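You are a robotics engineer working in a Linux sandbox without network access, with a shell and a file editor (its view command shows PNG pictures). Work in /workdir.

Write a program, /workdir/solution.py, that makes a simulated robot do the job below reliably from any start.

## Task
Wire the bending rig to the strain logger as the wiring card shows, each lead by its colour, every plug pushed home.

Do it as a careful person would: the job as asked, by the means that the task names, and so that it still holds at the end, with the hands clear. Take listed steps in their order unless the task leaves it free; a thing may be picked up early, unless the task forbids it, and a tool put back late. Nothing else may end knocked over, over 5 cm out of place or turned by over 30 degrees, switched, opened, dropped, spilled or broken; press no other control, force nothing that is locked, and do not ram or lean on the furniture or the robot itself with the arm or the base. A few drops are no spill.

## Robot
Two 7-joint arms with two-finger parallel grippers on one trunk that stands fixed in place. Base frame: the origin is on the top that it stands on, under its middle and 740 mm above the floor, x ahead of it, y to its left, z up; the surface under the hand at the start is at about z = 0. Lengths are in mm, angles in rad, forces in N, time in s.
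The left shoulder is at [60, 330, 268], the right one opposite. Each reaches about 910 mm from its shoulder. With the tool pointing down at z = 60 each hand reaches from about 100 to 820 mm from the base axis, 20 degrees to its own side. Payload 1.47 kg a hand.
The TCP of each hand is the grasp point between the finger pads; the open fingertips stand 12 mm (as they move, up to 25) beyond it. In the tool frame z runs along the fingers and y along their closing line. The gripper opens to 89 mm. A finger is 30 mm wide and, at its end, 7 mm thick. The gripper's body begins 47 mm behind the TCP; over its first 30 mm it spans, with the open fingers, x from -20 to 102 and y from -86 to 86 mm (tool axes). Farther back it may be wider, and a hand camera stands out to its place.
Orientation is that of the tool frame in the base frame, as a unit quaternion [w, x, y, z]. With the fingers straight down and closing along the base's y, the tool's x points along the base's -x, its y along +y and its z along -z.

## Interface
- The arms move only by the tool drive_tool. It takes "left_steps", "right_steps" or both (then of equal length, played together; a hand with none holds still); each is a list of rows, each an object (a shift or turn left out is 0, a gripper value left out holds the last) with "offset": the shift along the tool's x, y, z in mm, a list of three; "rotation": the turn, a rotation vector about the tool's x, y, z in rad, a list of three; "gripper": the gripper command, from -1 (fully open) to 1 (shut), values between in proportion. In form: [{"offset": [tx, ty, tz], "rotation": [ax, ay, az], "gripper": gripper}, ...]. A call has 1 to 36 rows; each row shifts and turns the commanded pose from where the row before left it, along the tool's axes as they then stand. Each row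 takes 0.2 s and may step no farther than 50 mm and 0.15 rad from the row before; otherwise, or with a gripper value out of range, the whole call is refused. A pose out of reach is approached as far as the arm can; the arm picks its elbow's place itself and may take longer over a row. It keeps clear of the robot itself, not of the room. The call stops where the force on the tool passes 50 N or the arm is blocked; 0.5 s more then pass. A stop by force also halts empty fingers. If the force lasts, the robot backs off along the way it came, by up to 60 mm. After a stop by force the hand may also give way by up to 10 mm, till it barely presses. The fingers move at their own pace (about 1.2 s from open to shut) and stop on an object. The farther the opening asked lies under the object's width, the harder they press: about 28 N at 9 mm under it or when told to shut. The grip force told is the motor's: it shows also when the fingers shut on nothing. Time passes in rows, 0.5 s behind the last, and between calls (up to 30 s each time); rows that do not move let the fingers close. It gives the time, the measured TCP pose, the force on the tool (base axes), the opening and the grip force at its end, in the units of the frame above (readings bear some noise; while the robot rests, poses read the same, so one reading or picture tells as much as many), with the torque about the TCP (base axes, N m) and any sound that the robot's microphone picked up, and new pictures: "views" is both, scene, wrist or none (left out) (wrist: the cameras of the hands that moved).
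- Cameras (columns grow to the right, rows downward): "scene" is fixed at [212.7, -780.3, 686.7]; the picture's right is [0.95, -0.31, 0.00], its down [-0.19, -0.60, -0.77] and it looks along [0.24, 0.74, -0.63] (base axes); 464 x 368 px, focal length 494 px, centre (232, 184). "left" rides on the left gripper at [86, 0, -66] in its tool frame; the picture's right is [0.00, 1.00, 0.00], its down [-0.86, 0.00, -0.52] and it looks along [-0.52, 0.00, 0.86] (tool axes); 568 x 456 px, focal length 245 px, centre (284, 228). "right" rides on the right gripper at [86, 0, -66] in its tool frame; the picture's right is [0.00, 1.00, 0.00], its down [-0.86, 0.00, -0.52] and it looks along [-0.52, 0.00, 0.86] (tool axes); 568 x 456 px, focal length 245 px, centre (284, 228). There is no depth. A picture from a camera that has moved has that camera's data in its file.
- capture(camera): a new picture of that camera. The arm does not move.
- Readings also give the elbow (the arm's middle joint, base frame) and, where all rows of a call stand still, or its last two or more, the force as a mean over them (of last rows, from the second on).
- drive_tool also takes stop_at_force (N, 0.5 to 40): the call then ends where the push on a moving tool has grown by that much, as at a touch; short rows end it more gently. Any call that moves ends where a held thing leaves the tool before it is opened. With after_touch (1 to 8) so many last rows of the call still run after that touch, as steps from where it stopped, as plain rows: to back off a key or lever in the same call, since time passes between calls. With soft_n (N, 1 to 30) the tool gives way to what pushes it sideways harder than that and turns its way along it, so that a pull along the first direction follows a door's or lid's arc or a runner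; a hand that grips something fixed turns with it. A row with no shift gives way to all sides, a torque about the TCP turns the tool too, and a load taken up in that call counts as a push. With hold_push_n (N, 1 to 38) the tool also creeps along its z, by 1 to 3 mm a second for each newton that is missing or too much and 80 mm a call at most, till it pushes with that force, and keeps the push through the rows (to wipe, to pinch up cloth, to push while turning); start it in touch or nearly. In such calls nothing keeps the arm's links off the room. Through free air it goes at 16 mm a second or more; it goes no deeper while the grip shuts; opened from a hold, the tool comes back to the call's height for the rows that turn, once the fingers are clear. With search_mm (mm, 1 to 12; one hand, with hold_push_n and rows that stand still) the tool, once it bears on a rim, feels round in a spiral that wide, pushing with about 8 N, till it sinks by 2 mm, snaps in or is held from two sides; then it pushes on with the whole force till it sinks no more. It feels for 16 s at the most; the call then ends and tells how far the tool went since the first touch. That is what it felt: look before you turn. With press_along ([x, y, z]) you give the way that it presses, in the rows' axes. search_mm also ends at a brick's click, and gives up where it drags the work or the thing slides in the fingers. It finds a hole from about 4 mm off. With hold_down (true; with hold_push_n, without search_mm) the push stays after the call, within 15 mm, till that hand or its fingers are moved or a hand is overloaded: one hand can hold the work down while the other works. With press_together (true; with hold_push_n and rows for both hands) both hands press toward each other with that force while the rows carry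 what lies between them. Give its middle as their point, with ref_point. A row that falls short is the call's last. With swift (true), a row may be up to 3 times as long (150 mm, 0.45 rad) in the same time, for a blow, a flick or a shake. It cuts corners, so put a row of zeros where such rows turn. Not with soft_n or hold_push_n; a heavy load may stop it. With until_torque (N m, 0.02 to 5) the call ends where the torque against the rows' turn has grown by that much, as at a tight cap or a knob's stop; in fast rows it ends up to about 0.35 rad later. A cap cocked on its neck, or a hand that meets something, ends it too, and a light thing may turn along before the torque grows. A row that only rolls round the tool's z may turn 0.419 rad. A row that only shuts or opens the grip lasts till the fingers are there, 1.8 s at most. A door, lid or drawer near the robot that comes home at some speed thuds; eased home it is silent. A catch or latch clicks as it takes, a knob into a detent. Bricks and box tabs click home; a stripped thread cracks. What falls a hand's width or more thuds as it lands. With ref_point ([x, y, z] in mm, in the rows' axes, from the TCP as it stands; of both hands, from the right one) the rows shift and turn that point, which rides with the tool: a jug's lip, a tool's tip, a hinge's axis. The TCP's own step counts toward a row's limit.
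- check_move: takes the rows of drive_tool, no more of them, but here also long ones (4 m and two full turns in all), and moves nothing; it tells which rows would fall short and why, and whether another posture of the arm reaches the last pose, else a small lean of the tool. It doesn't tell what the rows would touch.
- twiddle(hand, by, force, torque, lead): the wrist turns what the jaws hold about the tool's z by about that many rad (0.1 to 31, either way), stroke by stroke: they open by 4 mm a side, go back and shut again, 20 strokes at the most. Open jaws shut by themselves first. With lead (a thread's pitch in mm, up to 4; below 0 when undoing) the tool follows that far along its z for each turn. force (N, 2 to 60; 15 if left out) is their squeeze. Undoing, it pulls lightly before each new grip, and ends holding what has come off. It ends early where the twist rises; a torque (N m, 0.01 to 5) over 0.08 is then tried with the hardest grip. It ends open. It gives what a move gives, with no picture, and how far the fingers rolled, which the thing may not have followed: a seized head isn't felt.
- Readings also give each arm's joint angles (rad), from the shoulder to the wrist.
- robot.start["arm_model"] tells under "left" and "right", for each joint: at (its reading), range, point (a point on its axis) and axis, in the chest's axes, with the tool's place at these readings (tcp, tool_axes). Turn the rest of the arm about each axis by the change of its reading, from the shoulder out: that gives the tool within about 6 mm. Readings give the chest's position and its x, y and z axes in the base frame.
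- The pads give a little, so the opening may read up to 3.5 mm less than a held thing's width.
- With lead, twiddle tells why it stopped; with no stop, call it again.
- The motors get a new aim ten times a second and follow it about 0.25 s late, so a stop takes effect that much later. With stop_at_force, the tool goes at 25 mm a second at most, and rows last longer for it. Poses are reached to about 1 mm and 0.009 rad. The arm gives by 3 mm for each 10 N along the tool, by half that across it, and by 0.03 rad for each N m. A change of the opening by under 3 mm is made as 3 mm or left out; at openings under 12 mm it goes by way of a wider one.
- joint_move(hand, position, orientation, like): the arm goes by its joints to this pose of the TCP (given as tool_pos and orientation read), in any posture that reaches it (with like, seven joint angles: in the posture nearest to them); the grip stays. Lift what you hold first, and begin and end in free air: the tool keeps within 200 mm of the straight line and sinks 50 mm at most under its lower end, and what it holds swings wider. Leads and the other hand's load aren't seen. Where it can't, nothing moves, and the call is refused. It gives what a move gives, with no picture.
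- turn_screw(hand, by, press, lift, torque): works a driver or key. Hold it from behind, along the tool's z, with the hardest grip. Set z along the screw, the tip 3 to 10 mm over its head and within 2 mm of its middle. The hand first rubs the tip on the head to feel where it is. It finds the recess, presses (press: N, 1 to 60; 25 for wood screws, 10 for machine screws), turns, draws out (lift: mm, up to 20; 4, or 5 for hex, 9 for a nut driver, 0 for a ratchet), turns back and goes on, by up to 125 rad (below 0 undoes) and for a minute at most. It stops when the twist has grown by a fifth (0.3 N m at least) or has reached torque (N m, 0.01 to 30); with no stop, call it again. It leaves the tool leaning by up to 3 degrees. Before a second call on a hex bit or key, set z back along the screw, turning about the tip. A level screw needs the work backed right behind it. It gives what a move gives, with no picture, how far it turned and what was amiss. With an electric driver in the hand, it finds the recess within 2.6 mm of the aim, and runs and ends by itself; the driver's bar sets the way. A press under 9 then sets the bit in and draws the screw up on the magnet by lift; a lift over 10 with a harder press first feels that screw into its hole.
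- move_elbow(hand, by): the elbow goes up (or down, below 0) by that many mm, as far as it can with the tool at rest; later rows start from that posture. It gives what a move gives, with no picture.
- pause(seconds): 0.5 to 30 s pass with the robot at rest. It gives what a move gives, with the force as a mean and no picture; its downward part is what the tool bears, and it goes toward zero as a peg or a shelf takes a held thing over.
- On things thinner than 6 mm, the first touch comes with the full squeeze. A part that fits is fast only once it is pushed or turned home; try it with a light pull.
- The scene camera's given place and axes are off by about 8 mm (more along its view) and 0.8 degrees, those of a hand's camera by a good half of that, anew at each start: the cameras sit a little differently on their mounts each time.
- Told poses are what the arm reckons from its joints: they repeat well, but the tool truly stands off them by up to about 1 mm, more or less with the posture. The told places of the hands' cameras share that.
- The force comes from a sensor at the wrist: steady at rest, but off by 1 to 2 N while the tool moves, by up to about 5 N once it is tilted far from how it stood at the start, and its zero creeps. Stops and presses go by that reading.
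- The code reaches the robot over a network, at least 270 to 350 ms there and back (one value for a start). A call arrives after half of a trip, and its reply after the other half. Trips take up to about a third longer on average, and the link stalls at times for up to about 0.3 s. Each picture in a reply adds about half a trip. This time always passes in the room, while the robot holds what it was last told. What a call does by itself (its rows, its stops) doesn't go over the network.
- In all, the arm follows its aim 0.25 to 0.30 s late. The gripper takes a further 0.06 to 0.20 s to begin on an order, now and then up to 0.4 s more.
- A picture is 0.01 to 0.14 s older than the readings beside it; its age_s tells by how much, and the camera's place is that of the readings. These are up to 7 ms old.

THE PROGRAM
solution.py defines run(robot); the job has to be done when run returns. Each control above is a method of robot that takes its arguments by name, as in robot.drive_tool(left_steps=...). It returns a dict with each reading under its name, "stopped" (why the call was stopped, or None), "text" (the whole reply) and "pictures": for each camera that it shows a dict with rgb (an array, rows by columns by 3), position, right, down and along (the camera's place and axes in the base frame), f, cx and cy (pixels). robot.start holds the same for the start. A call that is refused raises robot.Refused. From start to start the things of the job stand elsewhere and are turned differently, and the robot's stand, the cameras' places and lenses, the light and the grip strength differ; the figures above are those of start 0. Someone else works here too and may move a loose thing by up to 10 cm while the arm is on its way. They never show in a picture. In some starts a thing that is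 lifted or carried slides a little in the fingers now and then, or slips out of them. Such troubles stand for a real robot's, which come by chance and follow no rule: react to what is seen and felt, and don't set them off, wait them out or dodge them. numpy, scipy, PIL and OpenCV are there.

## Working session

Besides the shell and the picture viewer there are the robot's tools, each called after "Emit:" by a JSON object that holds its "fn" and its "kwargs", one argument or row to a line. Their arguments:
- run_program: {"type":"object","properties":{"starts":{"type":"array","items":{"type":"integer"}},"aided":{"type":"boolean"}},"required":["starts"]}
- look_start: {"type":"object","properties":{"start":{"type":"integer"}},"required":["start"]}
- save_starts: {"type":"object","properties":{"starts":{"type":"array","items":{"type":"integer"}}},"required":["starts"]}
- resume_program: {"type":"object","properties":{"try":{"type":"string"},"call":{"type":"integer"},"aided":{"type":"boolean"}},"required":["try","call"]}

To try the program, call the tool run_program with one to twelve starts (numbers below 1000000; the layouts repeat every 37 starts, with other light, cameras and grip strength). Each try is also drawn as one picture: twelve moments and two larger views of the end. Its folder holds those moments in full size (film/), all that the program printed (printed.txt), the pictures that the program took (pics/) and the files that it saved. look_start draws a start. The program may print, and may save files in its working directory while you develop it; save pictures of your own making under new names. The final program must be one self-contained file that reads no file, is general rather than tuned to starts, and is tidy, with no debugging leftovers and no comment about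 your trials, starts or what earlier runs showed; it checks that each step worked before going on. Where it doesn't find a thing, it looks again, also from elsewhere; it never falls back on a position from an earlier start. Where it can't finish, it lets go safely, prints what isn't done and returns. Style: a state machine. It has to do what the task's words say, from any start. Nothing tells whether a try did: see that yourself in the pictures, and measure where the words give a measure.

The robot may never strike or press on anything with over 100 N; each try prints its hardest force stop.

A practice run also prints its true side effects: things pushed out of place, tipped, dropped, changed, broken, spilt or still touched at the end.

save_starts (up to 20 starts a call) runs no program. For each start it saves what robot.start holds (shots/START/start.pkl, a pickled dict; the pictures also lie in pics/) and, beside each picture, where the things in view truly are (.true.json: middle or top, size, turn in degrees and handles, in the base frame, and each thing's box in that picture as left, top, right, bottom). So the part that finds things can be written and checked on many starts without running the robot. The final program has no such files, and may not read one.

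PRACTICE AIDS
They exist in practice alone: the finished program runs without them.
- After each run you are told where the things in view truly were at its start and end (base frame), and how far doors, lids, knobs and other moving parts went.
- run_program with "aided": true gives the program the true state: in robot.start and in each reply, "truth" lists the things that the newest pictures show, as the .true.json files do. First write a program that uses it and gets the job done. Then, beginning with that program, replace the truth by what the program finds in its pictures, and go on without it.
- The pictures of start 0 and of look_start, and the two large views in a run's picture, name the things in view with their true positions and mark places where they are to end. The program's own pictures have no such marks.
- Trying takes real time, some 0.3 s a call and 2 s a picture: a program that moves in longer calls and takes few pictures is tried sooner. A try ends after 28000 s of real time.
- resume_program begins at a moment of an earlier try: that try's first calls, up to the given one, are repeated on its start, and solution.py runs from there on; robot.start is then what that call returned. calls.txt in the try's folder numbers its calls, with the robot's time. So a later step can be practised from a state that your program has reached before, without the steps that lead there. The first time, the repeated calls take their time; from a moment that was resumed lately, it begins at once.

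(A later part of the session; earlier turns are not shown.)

```bash
cd /workdir && cat parts/00_about.py parts/10_geometry.py parts/20_view.py parts/30_plugs.py
```

```text
"""Wires the bending rig to the strain logger as the wiring card shows.

The hand cameras find the two instruments and are calibrated on their sockets. The card is read by matching its
print with the labels over the sockets. Then, lead by lead, both plugs are found and taken, each is felt into its
socket and pushed till it snaps home. Plugs that lie badly are shifted first, and at the end every socket is
inspected. The class Job, at the foot of this file, is the state machine.
"""
import itertools
from collections import Counter
from contextlib import suppress
from dataclasses import dataclass, field, replace
from enum import Enum, auto
from functools import cached_property, lru_cache

import cv2
import numpy as np
from scipy.optimize import least_squares
from scipy.spatial.transform import Rotation

# Lengths are in mm, forces in N and angles in rad; deg() marks the exceptions.
deg = np.radians
UP = np.array([0.0, 0.0, 1.0])
FLAT = np.array([1.0, 1.0, 0.0])
HANDS = ("left", "right")
SIDE = {"left": 1.0, "right": -1.0}
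OTHER = {"left": "right", "right": "left"}

SHOULDER = (60.0, 330.0)
FOOT_RADIUS = 72.0      # of the column under each shoulder
FINGERTIP = 25.2        # from the TCP to the tips of the nearly shut fingers
FULL_OPENING = 89.0

SOCKETS = 6             # in one level row on the front of each instrument
SOCKET_PITCH = 44.0
SOCKET_HEIGHT = 40.0
LABEL_HEIGHT = 57.0
RING_RADIUS = 7.0
HOLE_RADIUS = 2.5

PLUG_RADIUS = 7.0       # a plug, measured from the middle of its barrel
BARREL_END = 15.2
PIN_TIP = 28.3
BOOT_END = 25.5
CORD_RADIUS = 2.0
CORD_LENGTH = 470.0
LEAD_LENGTH = 530.0     # from the middle of one plug to that of the other

LOGGER_HEIGHT = 111.0
# Solid blocks of the instruments: (depth from, depth to, half width, height).
BLOCKS = {
    "rig": ((0, 115, 146, 69), (30, 90, 140, 118), (29, 115, 18, 183)),
    "logger": ((0, 122, 151, LOGGER_HEIGHT),),
}


# ---------------------------------------------------------------- geometry

def heading(yaw):
    return np.stack([np.cos(yaw), np.sin(yaw), np.zeros_like(yaw)], axis=-1)


def leftward(yaw):
    return heading(yaw + np.pi / 2)


def wrap(angle):
    return (angle + np.pi) % (2 * np.pi) - np.pi


def turn(vector):
    return Rotation.from_rotvec(vector).as_matrix()


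def unit(vectors):
    return vectors / np.maximum(np.linalg.norm(vectors, axis=-1, keepdims=True), 1e-9)


def tool_axes(yaw, lean=0.0, tilt=0.0):
    """Fingers down and hand camera looking toward yaw; lean swings the fingertips that way, tilt to the right."""
    z = np.sin(lean) * heading(yaw) - np.cos(lean) * UP
    y = leftward(yaw)
    return turn(-tilt * heading(yaw)) @ np.column_stack([np.cross(y, z), y, z])


@dataclass
class Pose:
    """A pose of the tool in the base frame."""
    pos: np.ndarray
    axes: np.ndarray

    @staticmethod
    def placing(tool_point, target, axes):
        return Pose(np.asarray(target, float) - axes @ tool_point, axes)

    def to_base(self, points):
        return np.asarray(points) @ self.axes.T + self.pos

    def to_tool(self, points):
        return (np.asarray(points) - self.pos) @ self.axes

    def shifted(self, by):
        return Pose(self.pos + by, self.axes)

    def at_height(self, z):
        return Pose(np.array([self.pos[0], self.pos[1], z]), self.axes)

    @property
    def yaw(self):
        return np.arctan2(-self.axes[0, 1], self.axes[1, 1])

    def steps_to(self, goal, stride, swing=0.14, fewest=1):
        """Evenly spaced poses on the straight way to goal, which is the last of them."""
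        rotation = Rotation.from_matrix(self.axes.T @ goal.axes).as_rotvec()
        shift = goal.pos - self.pos
        count = int(np.ceil(max(np.linalg.norm(shift) / stride, np.linalg.norm(rotation) / swing, fewest)))
        return [Pose(self.pos + shift * k / count, self.axes @ turn(rotation * k / count))
                for k in range(1, count + 1)]


@dataclass(eq=False)
class Instrument:
    """The rig or the logger: the middle of its front and the way that plugs go in."""
    kind: str
    place: np.ndarray           # x, y, yaw
    labels: np.ndarray = None   # pictures of the print over the sockets

    @property
    def yaw(self):
        return self.place[2]

    @property
    def inward(self):
        return heading(self.yaw)

    def point(self, depth, left, height):
        depth, left, height = (np.asarray(v, float)[..., None] for v in (depth, left, height))
        return np.r_[self.place[:2], 0] + depth * self.inward + left * leftward(self.yaw) + height * UP

    @staticmethod
    def socket_offset(index):
        return ((SOCKETS - 1) / 2 - np.asarray(index)) * SOCKET_PITCH

    def socket(self, index):
        """Sockets count from the left, as one faces the front."""
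        return self.point(0, self.socket_offset(index), SOCKET_HEIGHT)

    def local(self, points):
        return (points - np.r_[self.place[:2], 0]) @ np.column_stack([self.inward, leftward(self.yaw), UP])

    def corners(self):
        return [np.array([self.point(*c) for c in itertools.product((near, far), (-half, half), (0, top))])
                for near, far, half, top in BLOCKS[self.kind]]

    def distance(self, points):
        q = self.local(points)
        return np.min([block_distance(q, (near, -half, -50), (far, half, top))
                       for near, far, half, top in BLOCKS[self.kind]], axis=0)


def block_distance(points, low, high):
    """Signed distance from an axis-aligned block."""
    beyond = np.maximum(np.asarray(low) - points, points - np.asarray(high))
    return np.linalg.norm(np.maximum(beyond, 0), axis=-1) + np.minimum(beyond.max(axis=-1), 0)


def gripper_blocks(opening):
    """The hand as (low, high) blocks in the tool frame: fingers, linkage, body, camera."""
    half = opening / 2
    drawn_back = 13.0 * (max(opening - 25, 0) / (FULL_OPENING - 25)) ** 2
    width = 55 + 0.35 * opening
    blocks = []
    for reach, thickness, start, end in ((15.2, 7, 17, FINGERTIP), (16, 14.3, -15, 17),
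                                         (16, 20, -23, -15), (16, 29, -36, -23)):
        for inner in (half, -half - thickness):
            blocks.append(((-reach, inner, start - drawn_back), (reach, inner + thickness, end - drawn_back)))
    return blocks + [((-17, -width, -47), (17, width, -35)), ((-25, -width, -77), (25, width, -47)),
                     ((-42, -width, -260), (42, width, -77)), ((42, -22, -115), (104, 22, -50))]


@lru_cache(maxsize=None)
def gripper_surface(opening):
    """Points all over the hand's blocks, in the tool frame."""
    faces = []
    for low, high in gripper_blocks(opening):
        ticks = [np.linspace(a, b, int((b - a) / 9) + 2) for a, b in zip(low, high)]
        points = np.stack(np.meshgrid(*ticks), axis=-1).reshape(-1, 3)
        faces.append(points[((points == low) | (points == high)).any(axis=1)])
    return np.concatenate(faces)


# ---------------------------------------------------------------- pictures

class View:
    """A picture of a hand camera. mount is that camera's error: shift and turn in its own axes."""

    def __init__(self, picture, tool, opening, mount):
        self.rgb = np.asarray(picture["rgb"], np.float32)
        self.told_pos = np.asarray(picture["position"], float)
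        self.told_axes = np.column_stack([picture[k] for k in ("right", "down", "along")])
        self.focal = picture["f"]
        self.centre = np.array([picture["cx"], picture["cy"]]) - 0.5
        self.tool, self.opening = tool, opening
        self.set_mount(mount)

    @cached_property
    def colours(self):
        return colour_maps(self.rgb)

    @cached_property
    def other_leads(self):
        """For each colour, 1 where the picture shows a lead of any other colour."""
        masks = {colour: self.colours[colour] > 0.17 for colour in HUES}
        masks["white"] = cv2.morphologyEx(self.colours["white"], cv2.MORPH_TOPHAT, disc(5)) > 0.11
        return {colour: np.any([masks[other] for other in COLOURS if other != colour], axis=0).astype(np.float32)
                for colour in COLOURS}

    @cached_property
    def glare(self):
        """1 where the table is so bright that nothing white would show on it."""
        return cv2.morphologyEx((self.rgb.min(axis=2) > 240).astype(np.float32), cv2.MORPH_OPEN, disc(12))

    @cached_property
    def shade(self):
        return np.sqrt(self.rgb.mean(axis=2) + 4)

    @cached_property
    def logs(self):
        return blur(np.log(self.rgb + 15), 0.6)

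    def set_mount(self, mount):
        self.pos = self.told_pos + self.told_axes @ mount[:3]
        self.axes = self.told_axes @ turn(mount[3:])

    def project(self, points):
        q = (points - self.pos) @ self.axes
        return q[..., :2] / np.maximum(q[..., 2:], 1.0) * self.focal + self.centre

    def grain(self, point):
        """The size of a pixel at that point."""
        return max((point - self.pos) @ self.axes[:, 2], 1.0) / self.focal

    def within(self, pixels):
        return ((pixels >= 0) & (pixels <= np.array(self.rgb.shape[1::-1]) - 1)).all(axis=-1)

    def ray(self, pixels):
        flat = (np.asarray(pixels, float) - self.centre) / self.focal
        return np.concatenate([flat, np.ones_like(flat[..., :1])], axis=-1) @ self.axes.T

    def sample(self, image, points):
        return read_pixels(image, self.project(points))

    def cover(self, solids, margin):
        """Mask of the pixels that convex solids, given by their corners, take up."""
        mask = np.zeros(self.rgb.shape[:2], np.uint8)
        for corners in solids:
            depth = (corners - self.pos) @ self.axes[:, 2] - 8.0
            ahead, behind = np.flatnonzero(depth > 0), np.flatnonzero(depth <= 0)
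            if len(ahead):
                cuts = [corners[i] + (corners[j] - corners[i]) * depth[i] / (depth[i] - depth[j])
                        for i in ahead for j in behind]
                outline = self.project(np.array([*corners[ahead], *cuts]))
                cv2.fillConvexPoly(mask, cv2.convexHull(np.round(outline).astype(np.int32)), 1)
        return cv2.dilate(mask, disc(margin)) > 0

    @cached_property
    def unhidden(self):
        """1 where the hand itself does not fill the picture."""
        solids = [self.tool.to_base(list(itertools.product(*zip(low, high))))
                  for low, high in gripper_blocks(self.opening)[:-2]]
        return (~self.cover(solids, 1)).astype(np.float32)


def disc(radius):
    return cv2.getStructuringElement(cv2.MORPH_ELLIPSE, (2 * radius + 1, 2 * radius + 1))


def blur(image, sigma):
    return cv2.GaussianBlur(image, (0, 0), sigma)


def read_pixels(image, pixels):
    """Bilinear samples, 0 outside the picture."""
    shape = pixels.shape[:-1]
    grid = np.clip(pixels, -9, 9999).astype(np.float32).reshape(shape[0] if shape else 1, -1, 2)
    return cv2.remap(image, grid, None, cv2.INTER_LINEAR).reshape(shape + image.shape[2:])


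def peaks(score, radius, floor, most):
    """Rows and columns of the highest local maxima, the best first."""
    rows, cols = np.nonzero((score >= cv2.dilate(score, disc(radius))) & (score > floor))
    order = np.argsort(-score[rows, cols])[:most]
    return rows[order], cols[order]


def summit(before, top, after):
    """Offset of a parabola's top from the middle one of three samples."""
    return 0.5 * (before - after) / min(before - 2 * top + after, -1e-9)


# ---------------------------------------------------------------- sockets

PATCH_GRAIN = 0.25


def ring_candidates(view):
    """Places at socket height that look like a bright ring on a dark upright front."""
    x, y = np.meshgrid(np.arange(280.0, 720.0), view.pos[1] + np.arange(-420.0, 420.0), indexing="ij")
    grid = np.dstack([x, y, np.full_like(x, SOCKET_HEIGHT)])

    def circle(radius):
        return np.array([view.sample(view.shade, grid + radius * np.array([0, np.cos(a), np.sin(a)]))
                         for a in np.arange(10) * np.pi / 5])

    ring, around, hole = circle(4.6), circle(9.6), view.sample(view.shade, grid)
    rise = ring.mean(axis=0) - around.mean(axis=0)
    score = rise / (np.abs(rise) + ring.std(axis=0) + around.std(axis=0) + 0.6)
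    score *= np.clip(0.75 + (ring.mean(axis=0) - hole) / (np.abs(rise) + 0.3), 0.3, 1)
    score *= (view.sample(view.unhidden, grid) > 0.99) & (around.min(axis=0) > 1.9)
    rows, cols = peaks(score.astype(np.float32), 5, 0.25, 70)
    return grid[rows, cols, :2], score[rows, cols]


def socket_rows(view):
    """Rows of evenly pitched rings, as (score of each ring, place), the best first."""
    spots, scores = ring_candidates(view)
    found = []
    for a, b in itertools.permutations(range(len(spots)), 2):
        span = spots[b] - spots[a]
        count = round(np.hypot(*span) / SOCKET_PITCH)
        if not 0 < count < SOCKETS or -span[1] < 1.2 * abs(span[0]):
            continue
        step = span / count
        if abs(np.hypot(*step) / SOCKET_PITCH - 1) > 0.07:
            continue
        for first in range(SOCKETS - count):
            row = spots[a] + np.outer(np.arange(SOCKETS) - first, step)
            miss = np.linalg.norm(row[:, None] - spots, axis=2)
            found.append(((scores * np.exp(-(miss / 4) ** 2)).max(axis=1),
                          np.r_[row.mean(axis=0), np.arctan2(step[0], -step[1])]))
    return sorted(found, key=lambda row: -row[0].sum())


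def front_greenness(view, place):
    """The rig's front is green, the logger's black."""
    front = Instrument("", place).point(0, *np.meshgrid(np.arange(-125, 126, 5), np.arange(8, 30, 4)))
    red, green, blue = np.median(view.sample(view.rgb, front), axis=(0, 1)) + 2
    return green / (0.65 * red + 0.35 * blue)


def front_patch(instrument, index, height, shape):
    """A grid of points on the front, as a picture of that shape, centred over or on a socket."""
    down, right = (np.indices(shape) - (np.array(shape)[:, None, None] - 1) / 2) * PATCH_GRAIN
    return instrument.point(0, instrument.socket_offset(index) - right, height - down)


def strokes(patch):
    """The print on a glossy front, without the broad reflections."""
    return blur(patch, 2) - blur(patch, 8)


def locate_mark(view, instrument, index, height, model, reach):
    """The pixel of a ring or label, sought within reach of where it should be; None if unseen."""
    margin = int(reach / PATCH_GRAIN)
    patch = view.sample(view.shade, front_patch(instrument, index, height, np.add(model.shape, 2 * margin)))
    match = cv2.matchTemplate(strokes(patch), strokes(model), cv2.TM_CCOEFF_NORMED)
    row, col = np.unravel_index(match.argmax(), match.shape)
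    if match.max() < 0.7 or not (0 < row < 2 * margin and 0 < col < 2 * margin):
        return None
    right = (col + summit(*match[row, col - 1:col + 2]) - margin) * PATCH_GRAIN
    down = (row + summit(*match[row - 1:row + 2, col]) - margin) * PATCH_GRAIN
    tall, wide = 0.37 * PATCH_GRAIN * np.array(model.shape)
    points = instrument.point(0, instrument.socket_offset(index) - right + np.array([0, -wide, wide, 0, 0]),
< truncated lines 373-442 >
...,
                                interpolation=cv2.INTER_AREA) for label in instrument.labels])
    left, height = np.meshgrid(np.arange(271.5, -272, -1), LABEL_HEIGHT + np.arange(8, -9, -1))

    def along_front(place, depth):
        trial = Instrument("", place)
        points = trial.point(depth, left, height)
        strip = view.sample(view.shade, points)
        strip = (blur(strip, 1) - blur(strip, 6)) * (view.sample(view.unhidden, points) > 0.99)
        match = cv2.matchTemplate(np.tanh(strip), row, cv2.TM_CCORR)[0]
        middle = trial.point(depth, left[0, match.argmax()] - (row.shape[1] - 1) / 2, 0)
        return match.max(), *middle[:2], trial.yaw

    rough = max(along_front(instrument.place + [0, 0, yaw], depth)
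                for yaw in deg(np.arange(-30, 31, 2)) for depth in np.arange(-120, 121, 3))
    moved = Instrument(instrument.kind, np.array(rough[1:]), instrument.labels)
    if not (track(view, moved, free) and track(view, moved, free)):
        return False
    moved.place = np.array(along_front(moved.place, 0)[1:])     # the rough fit may be one socket off
    if len(label_sightings(view, moved, 4)) < 2 or not track(view, moved, free):
        return False
    instrument.place = moved.place
    return True


# ---------------------------------------------------------------- plugs and cords

HUES = {"red": (-25, 10.5), "orange": (10.5, 34), "yellow": (34, 85), "green": (110, 175), "blue": (195, 255)}
COLOURS = (*HUES, "white")
CORD_STRIDE = 6.0       # between the points of a traced cord


def colour_maps(rgb):
    """For each lead colour a picture in which that colour stands out bright."""
    rgb = blur(rgb, 0.5) + 3
    level = rgb.mean(axis=2)
    light = 0.45 * np.log(level + 10) - 0.2 * np.log(285 - level)
    tint = rgb / level[..., None]
    greyish = (np.ptp(tint, axis=2) < 0.3) & (level > 60) & (level < 235)
    red, green, blue = np.moveaxis(rgb, 2, 0)
    if greyish.any():
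        rgb = rgb / np.median(tint[greyish], axis=0)
    hue = (cv2.cvtColor(rgb / 255, cv2.COLOR_RGB2HSV)[..., 0] + 60) % 360 - 60
    strength = np.ptp(rgb, axis=2) / (rgb.max(axis=2) + 40)
    maps = {colour: strength * ((hue > low) & (hue <= high)) for colour, (low, high) in HUES.items()}
    bleached = (red > 250) & (blue > 0.66 * green)      # in full sun orange pales till it looks like yellow
    maps["orange"] += maps["yellow"] * bleached
    maps["yellow"] *= ~bleached | (green > 254)
    plain = cv2.erode(((strength < 0.13) & (level > 50)).astype(np.float32), disc(1))
    filling = (blur(light * plain, 4) + 1e-3 * light) / (blur(plain, 4) + 1e-3)
    return {**maps, "white": np.where(plain > 0, light, np.minimum(filling, light + 0.25) - 0.02)}


@dataclass
class Plug:
    """The middle of a plug's barrel and the way that its pin points."""
    centre: np.ndarray
    axis: np.ndarray
    score: float = 0.0

    @property
    def yaw(self):
        return np.arctan2(self.axis[1], self.axis[0])

    def along(self, distance):
        return self.centre + np.multiply.outer(distance, self.axis)

    def distance(self, points):
        along = (points - self.centre) @ self.axis
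        radial = np.linalg.norm(points - self.along(along), axis=-1)
        q = np.stack([along, radial], axis=-1)
        return np.minimum(block_distance(q, (-BARREL_END, -99), (BARREL_END, PLUG_RADIUS)),
                          block_distance(q, (-BOOT_END, -99), (PIN_TIP, 3)))

    def corners(self):
        across = leftward(self.yaw)
        return np.array([self.along(a) + b * across + c * np.cross(self.axis, across)
                         for a, b, c in itertools.product((-BOOT_END, BARREL_END), (-8, 8), (-8, 8))])


def outline_probes(step):
    """Pairs of points just in and outside a plug's outline, four pairs for each of its parts.

    A point is (along the axis, sideways, bulge of a rim).
    """
    flank = np.array([2.0, 5.5, 9.0, 12.5])
    parts = [[((end * a, side * (PLUG_RADIUS - step), 0), (end * a, side * (PLUG_RADIUS + step), 0)) for a in flank]
             for end in (1, -1) for side in (1, -1)]
    for end, sideways in ((1, (-4.6, -3.2, 3.2, 4.6)), (-1, (-5.9, -5.2, 5.2, 5.9))):
        parts.append([tuple((end * (BARREL_END + out * 1.3 * step), s, end * np.sqrt(PLUG_RADIUS ** 2 - s * s))
                            for out in (-1, 1)) for s in sideways])
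    parts.append([((a, side * 2, 0), (a, side * 14, 0)) for a in (-8, 8) for side in (1, -1)])
    parts.append([((a, 0, -2), (a - 3, side * 8, -2)) for a in (-20, -23) for side in (1, -1)])
    parts.append([((a, 0, 0), (a, side * 5.5, 0)) for a in (-31, -37) for side in (1, -1)])
    return np.array(parts)


def plug_evidence(view, colour, centres, axes, step):
    """How clearly each part of the outline shows (-1 to 1), for many supposed plugs at once."""
    sight = unit(centres - view.pos)
    sideways = unit(np.cross(axes, sight))
    bulge = np.cross(axes, sideways) * np.sign(np.sum(axes * sight, axis=1, keepdims=True))
    probes = outline_probes(step)
    points = centres[:, None] + probes.reshape(-1, 3) @ np.stack([axes, sideways, bulge], axis=1)
    pixels = view.project(points).reshape(len(centres), *probes.shape[:3], 2)
    values = read_pixels(view.colours[colour], pixels)
    rise = (values[..., 0] - values[..., 1]) * view.within(pixels).all(axis=-1)
    return (rise / (np.abs(rise) + 0.08)).mean(axis=2)


def outline_merit(view, colour, centres, axes, step=None):
    """The mean evidence, in which the weakest parts count double."""
    parts = plug_evidence(view, colour, centres, axes, step or 1.2 * max(view.grain(centres[0]), 1))
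    return np.sort(parts, axis=1) @ np.array([2, 2, 2, 1, 1, 1, 1, 1, 1]) / 12


def climb(merit, start, steps, rounds):
    """Pattern search for the highest merit, which is asked of many trial vectors at once."""
    best, steps = np.asarray(start, float), np.asarray(steps, float)
    moves = np.array(list(itertools.product((0, -1, 1), repeat=len(best))))
    for _ in range(rounds):
        merits = merit(best + moves * steps)
        if merits.argmax() == 0:
            steps = steps / 2
        else:
            best = best + moves[merits.argmax()] * steps
    return best, merits.max()


def follow_cord(view, colour, plug, length):
    """Points along the cord that leaves a lying plug, and how clearly it shows at each."""
    bends = deg([0, -7, 7, -15, 15])
    ways = plug.along(np.array([[-BOOT_END]]))
    shown, yaws, totals = np.zeros((1, 0)), np.array([plug.yaw + np.pi]), np.zeros(1)
    for count in range(int(length / CORD_STRIDE)):
        parent = np.repeat(np.arange(len(ways)), len(bends))
        bend = np.tile(bends, len(ways))
        yaws = yaws[parent] + bend
        points = ways[parent, -1] + CORD_STRIDE * heading(yaws)
        points[:, 2] = max(PLUG_RADIUS - 0.5 * count, CORD_RADIUS + 1)
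        sideways = unit(np.cross(heading(yaws), points - view.pos)) * (CORD_RADIUS + 1.5 * view.grain(points[0]))
        pixels = view.project(points[:, None] + sideways[:, None] * np.array([[0], [1], [-1]]))
        values = read_pixels(view.colours[colour], pixels)
        ridge = np.maximum(values[:, 0] - values[:, 1:].max(axis=1), 0)
        ridge = np.where(view.within(pixels).all(axis=1), ridge / (ridge + 0.05), 0.3)
        totals = totals[parent] + ridge - 1.5 * bend ** 2
        keep = np.argsort(-totals)[:40]
        ways = np.concatenate([ways[parent], points[:, None]], axis=1)[keep]
        shown = np.column_stack([shown[parent], ridge])[keep]
        yaws, totals = yaws[keep], totals[keep]
    return ways[0, 1:], shown[0]


def pin_evidence(view, plug):
    """How clearly a thin line, bright or dark, continues the barrel (0 to 1)."""
    sideways = unit(np.cross(plug.axis, plug.centre - view.pos))
    step = 1.2 + view.grain(plug.centre)
    across = np.add.outer([-0.8, 0, 0.8], [0, step, -step])
    points = plug.along(np.arange(20.0, 28.0))[:, None, None] + across[..., None] * sideways
    values = np.log(view.sample(view.rgb, points).mean(axis=-1) + 20)
    rises = values[..., :1] - values[..., 1:]
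    line = np.maximum(np.maximum(rises.min(axis=2), -rises.max(axis=2)).max(axis=1), 0)
    return (line / (line + 0.08)).mean()


def coloured_share(view, plug):
    points = plug.along(np.arange(-12, 13, 3))[:, None] + np.outer([-3, 0, 3], leftward(plug.yaw))
    return np.mean(np.max([view.sample(view.colours[hue], points) for hue in HUES], axis=0) > 0.17)


def lying_plugs(view, colour, solids, middle, reach):
    """Plugs of one colour that lie within reach of middle, the clearest first."""
    x, y = np.meshgrid(np.arange(max(middle[0] - reach, 40), min(middle[0] + reach, 640), 2.0),
                       np.arange(middle[1] - reach, middle[1] + reach, 2.0))
    grid = np.dstack([x, y, np.full_like(x, PLUG_RADIUS)])
    free = view.sample(view.unhidden * ~view.cover(solids, 1), grid) > 0.99
    free &= np.hypot(x - SHOULDER[0], np.abs(y) - SHOULDER[1]) > FOOT_RADIUS
    flat = view.sample(view.colours[colour], grid)
    if colour == "white":
        slopes = np.array(np.gradient(blur(flat, 0.6))) * cv2.erode(free.astype(np.uint8), disc(2))
        slopes /= np.hypot(*slopes) + 0.03
        blobs = -blur(np.gradient(slopes[0], axis=0) + np.gradient(slopes[1], axis=1), 2.0)
        rows, cols = peaks(blobs * free, 3, 0.02, 50)
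    else:
        rows, cols = peaks(blur(cv2.morphologyEx(flat, cv2.MORPH_OPEN, disc(2)) * free, 2.0) * free, 5, 0.06, 8)

    def merit(trials, step=None):
        centres = np.column_stack([trials[:, :2], np.full(len(trials), PLUG_RADIUS)])
        return outline_merit(view, colour, centres, heading(trials[:, 2]), step)

    offsets = np.array([[*(along * heading(yaw) + side * leftward(yaw))[:2], yaw]
                        for yaw in np.arange(30) * deg(12) for along in (-10, -5, 0, 5, 10) for side in (-1.5, 1.5)])
    rough = []
    for spot in grid[rows, cols]:
        trials = offsets + [*spot[:2], 0]
        merits = merit(trials, 2.5)
        rough.append((merits.max(), trials[merits.argmax()]))
    found = []
    for _, start in sorted(rough, key=lambda entry: -entry[0])[:7]:
        for flip in (0, np.pi):
            best, outline = climb(merit, start + [0, 0, flip], (1.5, 1.5, deg(5)), 12)
            if outline > 0.15:
                plug = Plug(np.r_[best[:2], PLUG_RADIUS], heading(best[2]))
                cord, beyond = (follow_cord(view, colour, each, 60)[1].mean()
                                for each in (plug, Plug(plug.along(4), -plug.axis)))
                plug.score = (min(0.55 * outline + 0.3 * cord + 0.15 * pin_evidence(view, plug), outline + 0.1 * cord)
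                              - 0.5 * max(beyond - 0.33, 0) - 0.3 * (colour == "white") * coloured_share(view, plug))
                found.append(plug)
    return distinct(sorted(found, key=lambda plug: -plug.score))


def distinct(plugs):
    kept = []
    for plug in plugs:
        if all(np.linalg.norm(plug.centre - other.centre) > 25 for other in kept):
            kept.append(plug)
    return kept


def rim_merit(view, centres, axes, step=0.8):
    """How well edges in the picture match the rims of barrel and boot, for supposed plugs seen from behind."""
    top, flanks = np.linspace(-75, 75, 16), np.r_[np.linspace(95, 135, 8), np.linspace(-135, -95, 8)]
    angles = deg([top, top, flanks, top, top])[..., None]
    stations = np.array([BARREL_END, -BARREL_END, -BARREL_END, -BARREL_END, -BOOT_END])[:, None, None]
    radii = np.array([7, 6.9, 6.35, 4.6, 3])[:, None, None]
    centres, axes = centres[:, None, None], axes[..., None, None, :]
    sideways = unit(np.cross(axes, centres - view.pos))
    facing = np.cross(axes, sideways)
    rim, onward = (view.project(centres + stations * axes + radii * (np.sin(a) * sideways + np.cos(a) * facing))
                   for a in (angles, angles + 0.01))
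    normal = unit(onward - rim)[..., ::-1] * [step, -step]
    edge = np.linalg.norm(read_pixels(view.logs, rim + normal) - read_pixels(view.logs, rim - normal), axis=-1)
    return (edge / (edge + 0.3)).mean(axis=2) @ [0.3, 0.2, 0.25, 0.12, 0.13]


def plug_colour(view, plug):
    """The colour of a plug, from the well-lit ends of its barrel and boot."""
    points = plug.along(np.array([-25.0, -23.0, 11.0, 13.0])) + np.outer([2, 2, 6, 6], UP)
    shares = {colour: view.sample(view.colours[colour], points).mean() for colour in HUES}
    return max(shares, key=shares.get) if max(shares.values()) > 0.13 else "white"


def fouled(view, colour, plug):
    """Whether the cord of another lead lies on a held plug's barrel or hangs on its pin."""
    _, sideways, down = view.tool.axes.T
    across = np.linspace(-5, 5, 9)[:, None]
    barrel, pin = (plug.along(np.arange(*stretch))[:, None] + across * sideways for stretch in ((-14, 14), (16, 29)))
    barrel, pin = barrel - np.sqrt(PLUG_RADIUS ** 2 - across ** 2) * down, pin - 3 * down
    rgb = view.sample(view.rgb, barrel)
    level = rgb.mean(axis=-1)
    whitish = (np.ptp(rgb, axis=-1) < 0.22 * rgb.max(axis=-1)) & (level > 1.3 * np.median(level))
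    return (colour != "white" and whitish.mean() > 0.15
            or any((view.sample(view.colours[hue], part) > 0.22).mean() > share
                   for hue in HUES if hue != colour for part, share in ((barrel, 0.15), (pin, 0.07))))


def socketed_plug(view, colour, seat):
    """The plug in a socket, which stands out from its seat if it is not home; None if there is none."""
    gaps, aside = (grid.ravel() for grid in np.meshgrid(np.arange(-3, 12, 0.25), np.arange(-1.5, 2, 0.5)))
    centres = seat.along(-gaps) + np.outer(aside, leftward(seat.yaw))
    rims = rim_merit(view, centres, seat.axis)
    centre = centres[rims.argmax()]
    parts = plug_evidence(view, colour, centre[None], seat.axis[None], 1.2)[0, :8]
    outlined = rims.max() + np.abs(parts).mean() > 0.78     # a white plug in the shade is darker than the table
    return Plug(centre, seat.axis, parts.mean()) if parts.mean() > 0.3 or outlined else None


def held_plug(view, expected):
    """The plug between the fingers, in the tool frame; it may have slid or tipped since it was taken."""
    def placed(trials):
        pitch = trials[..., 3]
        return trials[..., :3], np.stack([-np.cos(pitch), 0 * pitch, np.sin(pitch)], axis=-1)

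    def merit(trials, step=0.8):
        centres, axes = placed(trials)
        strain = np.log1p(((trials - start) / [1.5, 1, 1.5, deg(4)]) ** 2).sum(axis=1)
        return rim_merit(view, view.tool.to_base(centres), axes @ view.tool.axes.T, step) - 0.012 * strain

    start = np.r_[expected.centre, np.arcsin(expected.axis[2])]
    trials = start + list(itertools.product(np.arange(-15, 16, 1.5), [0], range(-6, 6), deg(range(-15, 25, 3))))
    rough = trials[np.argsort(-merit(trials, 1.2))[:8]]
    best, score = max((climb(merit, trial, (0.7, 0.4, 0.5, deg(2)), 25) for trial in rough), key=lambda fit: fit[1])
    return Plug(*placed(best), score)
```

```bash
cd /workdir && cat parts/45_bench.py
```

```text
# ---------------------------------------------------------------- planning

GRIP_LEAN = deg(4)                              # keeps the hand's body off the logger
GRIP_POINT = np.array([-7.0, 0.0, 20.0])        # where the barrel's middle sits in the fingers
BOOT_GRIP_POINT = np.array([-32.5, 0.0, 18.0])  # the same, when they hold the boot behind it
GRIP_WIDTH = {"barrel": 2 * PLUG_RADIUS, "ends": 2 * BARREL_END, "cord": 2 * CORD_RADIUS}


@dataclass(eq=False)
class End:
    """One end of a lead and the socket that it belongs in."""
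    colour: str
    instrument: Instrument
    socket: int
    hand: str               # the one on the instrument's side
    socketed: bool = False  # its pin is in the socket
    home: bool = False      # and it is pushed all the way
    plug: Plug = None       # where it was last seen lying
    presses: int = 0        # on its boot, since it was put in
    bad_places: list = field(default_factory=list)  # where it could not be taken

    def seat(self):
        inward = self.instrument.inward
        return Plug(self.instrument.socket(self.socket) - BARREL_END * inward, inward)

    def gap(self, centre):
        """How far a plug with its middle there is from being home."""
        return (self.seat().centre - centre) @ self.instrument.inward


@dataclass(eq=False)
class Grasp:
    """A hold on a plug's barrel, on the barrel's two ends or on the cord behind it."""
    end: End
    kind: str
    hand: str
    pose: Pose
    opening: float
    cost: float
    behind: float = 0.0     # how far along the lead from the plug's middle
    taken: Plug = None      # the plug in the tool frame, as it was when the fingers shut
    plug: Plug = None       # and as it is now believed to be
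    tilt: float = None      # of the hand about the plug, at the socket
    tries: int = 0          # to find the hole

    @property
    def spot(self):
        return self.pose.to_base(FINGERTIP * UP) * FLAT

    def pose_for(self, centre, yaw, tilt=0.0):
        """The pose that puts the held plug there, level."""
        lean = np.arctan2(self.plug.axis[2], -self.plug.axis[0])
        return Pose.placing(self.plug.centre, centre, tool_axes(yaw, lean, tilt))


def wrist_turn(hand, yaw):
    """The tool's yaw, counted from the middle of what that wrist can turn."""
    return wrap(yaw - SIDE[hand] * np.pi / 2)


def shoulder_distance(hand, points):
    return np.hypot(points[..., 0] - SHOULDER[0], points[..., 1] - SIDE[hand] * SHOULDER[1])


def comfortable(hand, pose):
    """Whether the pose is well clear of the arm's joint limits, of the trunk and of both columns."""
    points = pose.to_base([(0, 0, -150), (100, 0, -80), (0, 0, FINGERTIP)])
    wrist, camera, tips = shoulder_distance(hand, points)
    return (180 < wrist < 720 and camera > 115 and tips > 95 and points[0, 0] > 95
            and shoulder_distance(OTHER[hand], points[0]) > 200 and abs(wrist_turn(hand, pose.yaw)) < deg(112))


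def detours(grasp, moves):
    """The stages of each move of a grasp: along a straight line, but bent round that arm's column."""
    stages = np.multiply.outer(np.linspace(0, 1, 9), moves)
    outward = grasp.spot + stages - [SHOULDER[0], SIDE[grasp.hand] * SHOULDER[1], 0]
    distances = np.linalg.norm(outward, axis=-1, keepdims=True)
    least = np.minimum(np.linspace(distances[0], distances[-1], 9), 195)
    return (stages + np.maximum(least - distances, 0) * unit(outward))[1:]


def wrist_room(hand, seat, tilt):
    """About how far the last joint is from its stop, which it meets when the hand points away from the shoulder."""
    bearing = np.arctan2(seat.centre[1] - SIDE[hand] * SHOULDER[1], seat.centre[0] - SHOULDER[0])
    return SIDE[hand] * (seat.yaw - bearing - 2 * tilt)


def level_distance(points, line):
    """From each point to the nearest point of a line, as seen from above."""
    return np.linalg.norm(points[..., None, :2] - line[:, :2], axis=-1).min(axis=-1, initial=999)


def enclosed(points, line):
    """Whether each point lies within the line, closed end to end, as seen from above."""
    outline = line[:, :2].astype(np.float32)
    return np.array([cv2.pointPolygonTest(outline, point[:2].tolist(), False) > 0 for point in points])


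class Bench:
    """What is known of the things on the table, and the choice of grasps and places among them."""

    def __init__(self):
        self.instruments = {}
        self.ends = []
        self.views = []
        self.missed = []    # grasps that did not work
        self.order = ()     # the colours of the leads still to do

    def lead(self, colour):
        return [end for end in self.ends if end.colour == colour]

    def partner(self, end):
        return next(other for other in self.lead(end.colour) if other is not end)

    def seated(self, but=None):
        return [end.seat() for end in self.ends if end.socketed and end is not but]

    def lying(self, but):
        return [end.plug for end in self.ends if end.plug and end is not but]

    def free_sockets(self, instrument):
        return [end.socket for end in self.ends if end.instrument is instrument and not end.socketed]

    def solids(self):
        return ([block for each in self.instruments.values() for block in each.corners()]
                + [plug.corners() for plug in self.seated()])

    def in_place(self, instrument):
        """Whether any of the latest views shows the instrument's labels or its plugs where they should be."""
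        ends = [end for end in self.ends if end.instrument is instrument and end.socketed]
        return any(track(view, replace(instrument), self.free_sockets(instrument))
                   or 2 * sum(bool(socketed_plug(view, end.colour, end.seat())) for end in ends) > len(ends)
                   for view in self.views)

    def arch(self, colour):
        """Points along the bow that a lead makes in front of the instruments once both its plugs are in."""
        a, b = (end.seat() for end in self.lead(colour))
        t = np.linspace(0, 1, 50)
        blend = np.column_stack([(1 - t) ** 3, 3 * t * (1 - t) ** 2, 3 * t * t * (1 - t), t ** 3])
        for reach in range(40, 400, 10):
            bow = blend @ [*a.along([-BOOT_END, -reach]), *b.along([-reach, -BOOT_END])]
            if np.linalg.norm(np.diff(bow, axis=0), axis=1).sum() > CORD_LENGTH - 10:
                break
        return np.array([a.centre, *bow, b.centre])

    def finished(self):
        return [colour for colour in COLOURS if all(end.socketed for end in self.lead(colour))]

    def earlier(self, colour):
        """The leads that will be finished when that one's turn comes."""
        return [*self.finished(), *itertools.takewhile(lambda other: other != colour, self.order)]

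    def arches(self):
        return np.reshape([self.arch(colour) for colour in self.finished()], (-1, 3))

    def overhang(self, centres, colours):
        """How much the bows of these leads would hinder a grasp in each of the places."""
        hindrances = [46 - np.minimum(level_distance(centres, arch), 46) + 25 * enclosed(centres, arch)
                      for arch in map(self.arch, colours)]
        return np.max([np.zeros(len(centres)), *hindrances], axis=0)

    def covered(self, end, colour):
        """Whether that lead's bow would hinder taking this end's plug, or shifting it if it lies badly."""
        centres = end.plug.centre[None]
        room = 36 + min(self.cramping(end, centres, end.plug.yaw)[0], 50)
        return level_distance(centres, self.arch(colour))[0] < room or enclosed(centres, self.arch(colour))[0]

    def behind_instruments(self, point):
        return min(self.instruments.values(), key=lambda each: each.distance(point)).local(point)[0] > 105

    def instrument_distance(self, points):
        return np.min([each.distance(points) for each in self.instruments.values()], axis=0, initial=999)

    @staticmethod
    def plug_clearance(pose, opening, plugs):
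        if not plugs:
            return 999.0
        stations, radii = np.array([(-22, 4), (-10, 7.5), (-3, 7), (3, 7), (10, 7.5), (21, 1.5), (27, 1.5)]).T
        points = pose.to_tool([plug.along(stations) for plug in plugs])
        return min((block_distance(points, low, high) - radii).min() for low, high in gripper_blocks(opening))

    def clearance(self, pose, opening, but=None):
        """The room between the hand and all that is fixed: the instruments and the plugs in them."""
        return min(self.instrument_distance(pose.to_base(gripper_surface(round(opening)))).min(),
                   self.plug_clearance(pose, opening, self.seated(but)))

    def tilts(self, end, hand):
        """Tilts of the hand at that end's socket, the best for its wrist and the other instrument's corner first."""
        seat = end.seat()

        def cost(tilt):
            pose = Pose.placing(GRIP_POINT, seat.along(-6), tool_axes(seat.yaw, GRIP_LEAN, tilt))
            lacking = max(4 - self.clearance(pose, 26, but=end), 0)
            return abs(tilt) + 2 * max(deg(22) - wrist_room(hand, seat, tilt), 0) + 0.3 * lacking

        return sorted(deg(np.arange(-25, 26, 5)), key=cost)

    # ------------------------------------------------------------ grasps

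    def other_leads(self, colour, points):
        """Whether every view that shows a point has a lead of another colour there."""
        taken, shown = np.ones(points.shape[:-1], bool), np.zeros(points.shape[:-1], bool)
        for view in self.views:
            visible = view.sample(view.unhidden, points) > 0.99
            taken &= (view.sample(view.other_leads[colour], points) > 0.3) | ~visible
            shown |= visible
        return taken & shown

    def clutter(self, colour, footprints):
        """For each footprint, the shares of it with other cords on the table and in the air."""
        points = footprints[:, :, None] * FLAT + np.outer([3, 14, 22, 30, 38, 46], UP)
        taken = self.other_leads(colour, points)
        return taken[..., 0].mean(axis=1), taken[..., 1:].any(axis=-1).mean(axis=1)

    def rated(self, end, kind, options):
        """The options (hand, pose, opening, cost, ...) that have room, as grasps, the best first."""
        grasps, arches = [], self.arches()
        for hand, pose, opening, cost, *more in options:
            if not comfortable(hand, pose) or min(self.clearance(pose.shifted(lift * UP), opening)
                                                  for lift in (0, 15, 30)) < 4:
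                continue
            between = np.linspace(-opening / 2, opening / 2, 8)
            under = np.outer([-1, 1], opening / 2 + np.linspace(1, 7, 4)).ravel()
            low, high = self.clutter(end.colour, pose.to_base(
                [[(x, y, FINGERTIP) for x in np.linspace(-15, 15, 11) for y in strip] for strip in (between, under)]))
            tangle = low @ {"barrel": (6, 4), "ends": (0.5, 0.5), "cord": (25, 10)}[kind] + high @ (10, 4)
            cost += tangle * (2.5 if level_distance(pose.pos, arches) < 45 else 1)
            cost += 0.5 * max(2 - self.plug_clearance(pose, opening, self.lying(but=end)), 0)
            cost += 2 * sum(miss.kind == kind and np.linalg.norm(miss.pose.pos - pose.pos) < 20 for miss in self.missed)
            grasps.append(Grasp(end, kind, hand, pose, opening, cost, *more))
        return sorted(grasps, key=lambda grasp: grasp.cost)

    def barrel_grasps(self, end):
        """Grasps from which the plug can be pushed in: across the barrel, the camera behind it.

        Fingers that stand a little askew turn the plug straight as they shut.
        """
        return self.rated(end, "barrel", [
            (hand, Pose.placing(GRIP_POINT + [along, aside, 0], end.plug.centre,
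                                tool_axes(end.plug.yaw + deg(askew), GRIP_LEAN)),
             opening, cost + 0.1 * abs(along) + 1.5 * (hand != end.hand))
            for hand in HANDS for along in (0, -4)
            for opening, aside, askew, cost in ((26, 0, 0, 0), (23, 1.5, 0, 0.1), (23, -1.5, 0, 0.1), (20, 0, 0, 0.3),
                                                (30, 0, 14, 1.3), (30, 0, -14, 1.3))])

    def end_grasps(self, end):
        """Grasps along the plug, for which the hand needs little room beside it."""
        stances = (*itertools.product((0, 12, 24, -12), (0, -6)), (34, 4))
        return self.rated(end, "ends", [
            (hand, Pose.placing(np.array([aside, 0, FINGERTIP + 1]), end.plug.centre,
                                tool_axes(end.plug.yaw + way * np.pi / 2, deg(lean))), 42,
             1 + 0.03 * abs(lean) + 0.05 * abs(aside) + (hand != end.hand))
            for hand in HANDS for way in (1, -1) for lean, aside in stances])

    def cord_grasps(self, end):
        """Pinches of the cord where it shows plainly."""
        traces = [follow_cord(view, end.colour, end.plug, 320) for view in self.views]
        points, shown = max(traces, key=lambda found: found[1].mean() + found[1][:10].mean())
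        options = []
        for k in range(5, len(points) - 3, 2):
            if shown[k - 3:k + 4].min() > 0.45 and shown[:k].mean() > 0.5:
                run = points[k - 3] - points[k + 3]
                middle = points[k - 2:k + 3].mean(axis=0) * FLAT
                options += [(hand, Pose.placing(FINGERTIP * UP, middle, tool_axes(np.arctan2(run[1], run[0]) + flip)),
                             18, 2 + 0.03 * k + 0.3 * (hand != end.hand), BOOT_END + (k + 1) * CORD_STRIDE)
                            for hand in HANDS for flip in (0, np.pi)]
        return self.rated(end, "cord", options)

    # ------------------------------------------------------------ places

    def cramping(self, end, centres, yaws):
        """How much room the hand would lack to take that end's plug by its barrel in each of these places."""
        cameras = centres - 95 * heading(yaws) + 65 * UP
        return np.maximum([2 * (78 - self.instrument_distance(centres)), 2 * (45 - self.instrument_distance(cameras)),
                           195 - shoulder_distance(end.hand, centres), 135 - shoulder_distance(end.hand, cameras),
                           0.3 * (70 + end.instrument.local(centres)[:, 0]), 0.3 * (170 - centres[:, 0]),
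                           -0.5 * SIDE[end.hand] * centres[:, 1]], 0).sum(axis=0)

    def place_costs(self, end, centres, yaws):
        """How awkward these places would be for that end's plug, with the other leads counted in."""
        centres = centres * FLAT + PLUG_RADIUS * UP
        spots = np.array([(a, b) for a in np.linspace(-27, 15, 8) for b in np.linspace(-22, 22, 11)])
        low, high = self.clutter(end.colour, centres[:, None] + spots[:, :1] * heading(yaws)[:, None]
                                 + spots[:, 1:] * leftward(yaws)[:, None])
        crowding = sum(np.maximum(2 * (32 - plug.distance(centres)), 0) for plug in self.lying(but=end))
        failures = sum(np.linalg.norm(centres - place, axis=1) < 35 for place in end.bad_places)
        glare = end.colour == "white" and np.max([view.sample(view.glare, centres) for view in self.views], axis=0)
        return (self.cramping(end, centres, yaws) + self.overhang(centres, self.earlier(end.colour))
                + crowding + 90 * low + 120 * high + 8 * failures + 20 * glare)

    def dangers(self, end, centres):
        """How near these places are to an instrument's foot or side, the robot, the table's edge or a finished lead."""
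        return np.maximum([3 * (28 - self.instrument_distance(centres)), 15 + end.instrument.local(centres)[:, 0],
                           165 - shoulder_distance(end.hand, centres), 115 - centres[:, 0],
                           3 * (np.abs(centres[:, 1]) - 475),
                           4 * (32 - level_distance(centres, self.arches()))], 0).sum(axis=0)

    def awkwardness(self, end):
        centres = end.plug.centre[None]
        return (self.place_costs(end, centres, np.array([end.plug.yaw])) + self.dangers(end, centres))[0]

    def plan_order(self, urgency):
        """Orders the leads, each with its urgency, so that the least shifting keeps loose plugs from under the bows.

        A lead's two plugs can be moved toward the instruments one by one, but along the lead only together.
        """
        sideways, forward = np.mgrid[-180:181:15, -120:121:15]
        moves = np.column_stack([forward.ravel(), sideways.ravel(), np.zeros(forward.size)])
        effort = 6 * (sideways != 0) + 0.05 * np.abs(sideways) + 12 * (forward != 0) + 0.1 * np.abs(forward)
        costs, overhangs = {}, {}
        for end in (end for end in self.ends if end.plug):
            centres = end.plug.centre + moves
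            costs[end] = effort.ravel() + self.cramping(end, centres, end.plug.yaw) + self.dangers(end, centres)
            overhangs[end] = {colour: self.overhang(centres, [colour]) for colour in COLOURS}

        @lru_cache(maxsize=None)
        def trouble(colour, earlier):
            totals = [costs[end] + np.max([0 * costs[end], *map(overhangs[end].get, earlier)], axis=0)
                      for end in self.lead(colour) if end.plug]
            return np.reshape(totals, (-1, *effort.shape)).min(axis=2).sum(axis=0).min()

        def total(order):
            return 10 * (order != planned) + sum(trouble(colour, finished.union(order[:rank])) + rank * urgency[colour]
                                                 for rank, colour in enumerate(order))

        finished, planned = frozenset(self.finished()), tuple(colour for colour in self.order if colour in urgency)
        self.order = min(itertools.permutations(urgency), key=total)

    @staticmethod
    def outcomes(end, grasp, moves):
        """Where that end's plug comes to lie, and how turned, for each move of a grasp; and how unsure that is.

        The plug near the grasp goes along, but swings back from a move across its cord.
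        The far one is drawn after it once the cord is taut, and pushed only if the cord is straight.
        """
        span = end.plug.centre * FLAT - grasp.spot
        distance, bearing = np.linalg.norm(span), np.arctan2(span[1], span[0])
        length = max(grasp.behind if end is grasp.end else LEAD_LENGTH - grasp.behind, distance)
        trail = span - moves
        pushed = np.maximum(distance - np.linalg.norm(trail, axis=1), 0) * min(length / 200, 1)
        if end is grasp.end:
            give = np.clip(1.3 * (length - 70), 0, 120)
            lag = -np.clip(moves @ leftward(bearing), -give, give) / max(length, 70)
            return (grasp.spot + moves + distance * heading(bearing + lag), end.plug.yaw + 1.25 * lag,
                    pushed + 40 * np.abs(lag))
        pulled = np.maximum(np.linalg.norm(trail, axis=1, keepdims=True) - length, 0) * unit(trail)
        shoved = np.outer(0.6 * np.exp((distance - length) / 25) * pushed, heading(bearing))
        pointing = end.plug.axis + pulled / 60
        return grasp.spot + span - pulled + shoved, np.arctan2(pointing[:, 1], pointing[:, 0]), pushed

    def best_shift(self, grasp, target):
        """The move of a grasp on a lead that leaves the target's plug in the best place, and what is gained by it."""
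        moves = np.array([0 * UP, *(length * heading(deg(way)) for length in (*range(24, 120, 10), *range(130, 290, 20))
                                    for way in range(0, 360, 12))])
        costs = np.zeros(len(moves))
        for end in self.lead(target.colour):
            if end.plug:
                centres, yaws, doubt = self.outcomes(end, grasp, moves)
                awkward = self.place_costs(end, centres, yaws)
                costs += awkward if end is target else 0.6 * np.minimum(awkward, 60)
                costs += 0.2 * doubt + self.dangers(end, centres)
            elif end.socketed:
                spans = np.linalg.norm(grasp.spot + moves - end.seat().centre, axis=1)
                costs[spans > max(LEAD_LENGTH - 60 - grasp.behind, spans[0])] = np.inf
        efforts = (0.14 * np.linalg.norm(moves, axis=1) + 18 * self.crosses_arch(grasp, moves)
                   + 0.5 * self.overhang(grasp.spot + moves, self.finished()))
        for k in np.argsort(costs + efforts)[:np.isfinite(costs).sum()]:
            if k and all(comfortable(grasp.hand, pose) and self.clearance(pose, grasp.opening) > 4
                         for pose in map(grasp.pose.shifted, detours(grasp, moves[k]))):
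                return moves[k], costs[0] - costs[k]
        return 0 * UP, -np.inf

    def crosses_arch(self, grasp, moves):
        """Whether the fingers would sweep a finished lead on each of these moves."""
        return level_distance(grasp.spot + detours(grasp, moves)[1:], self.arches()).min(axis=0) < 30
```

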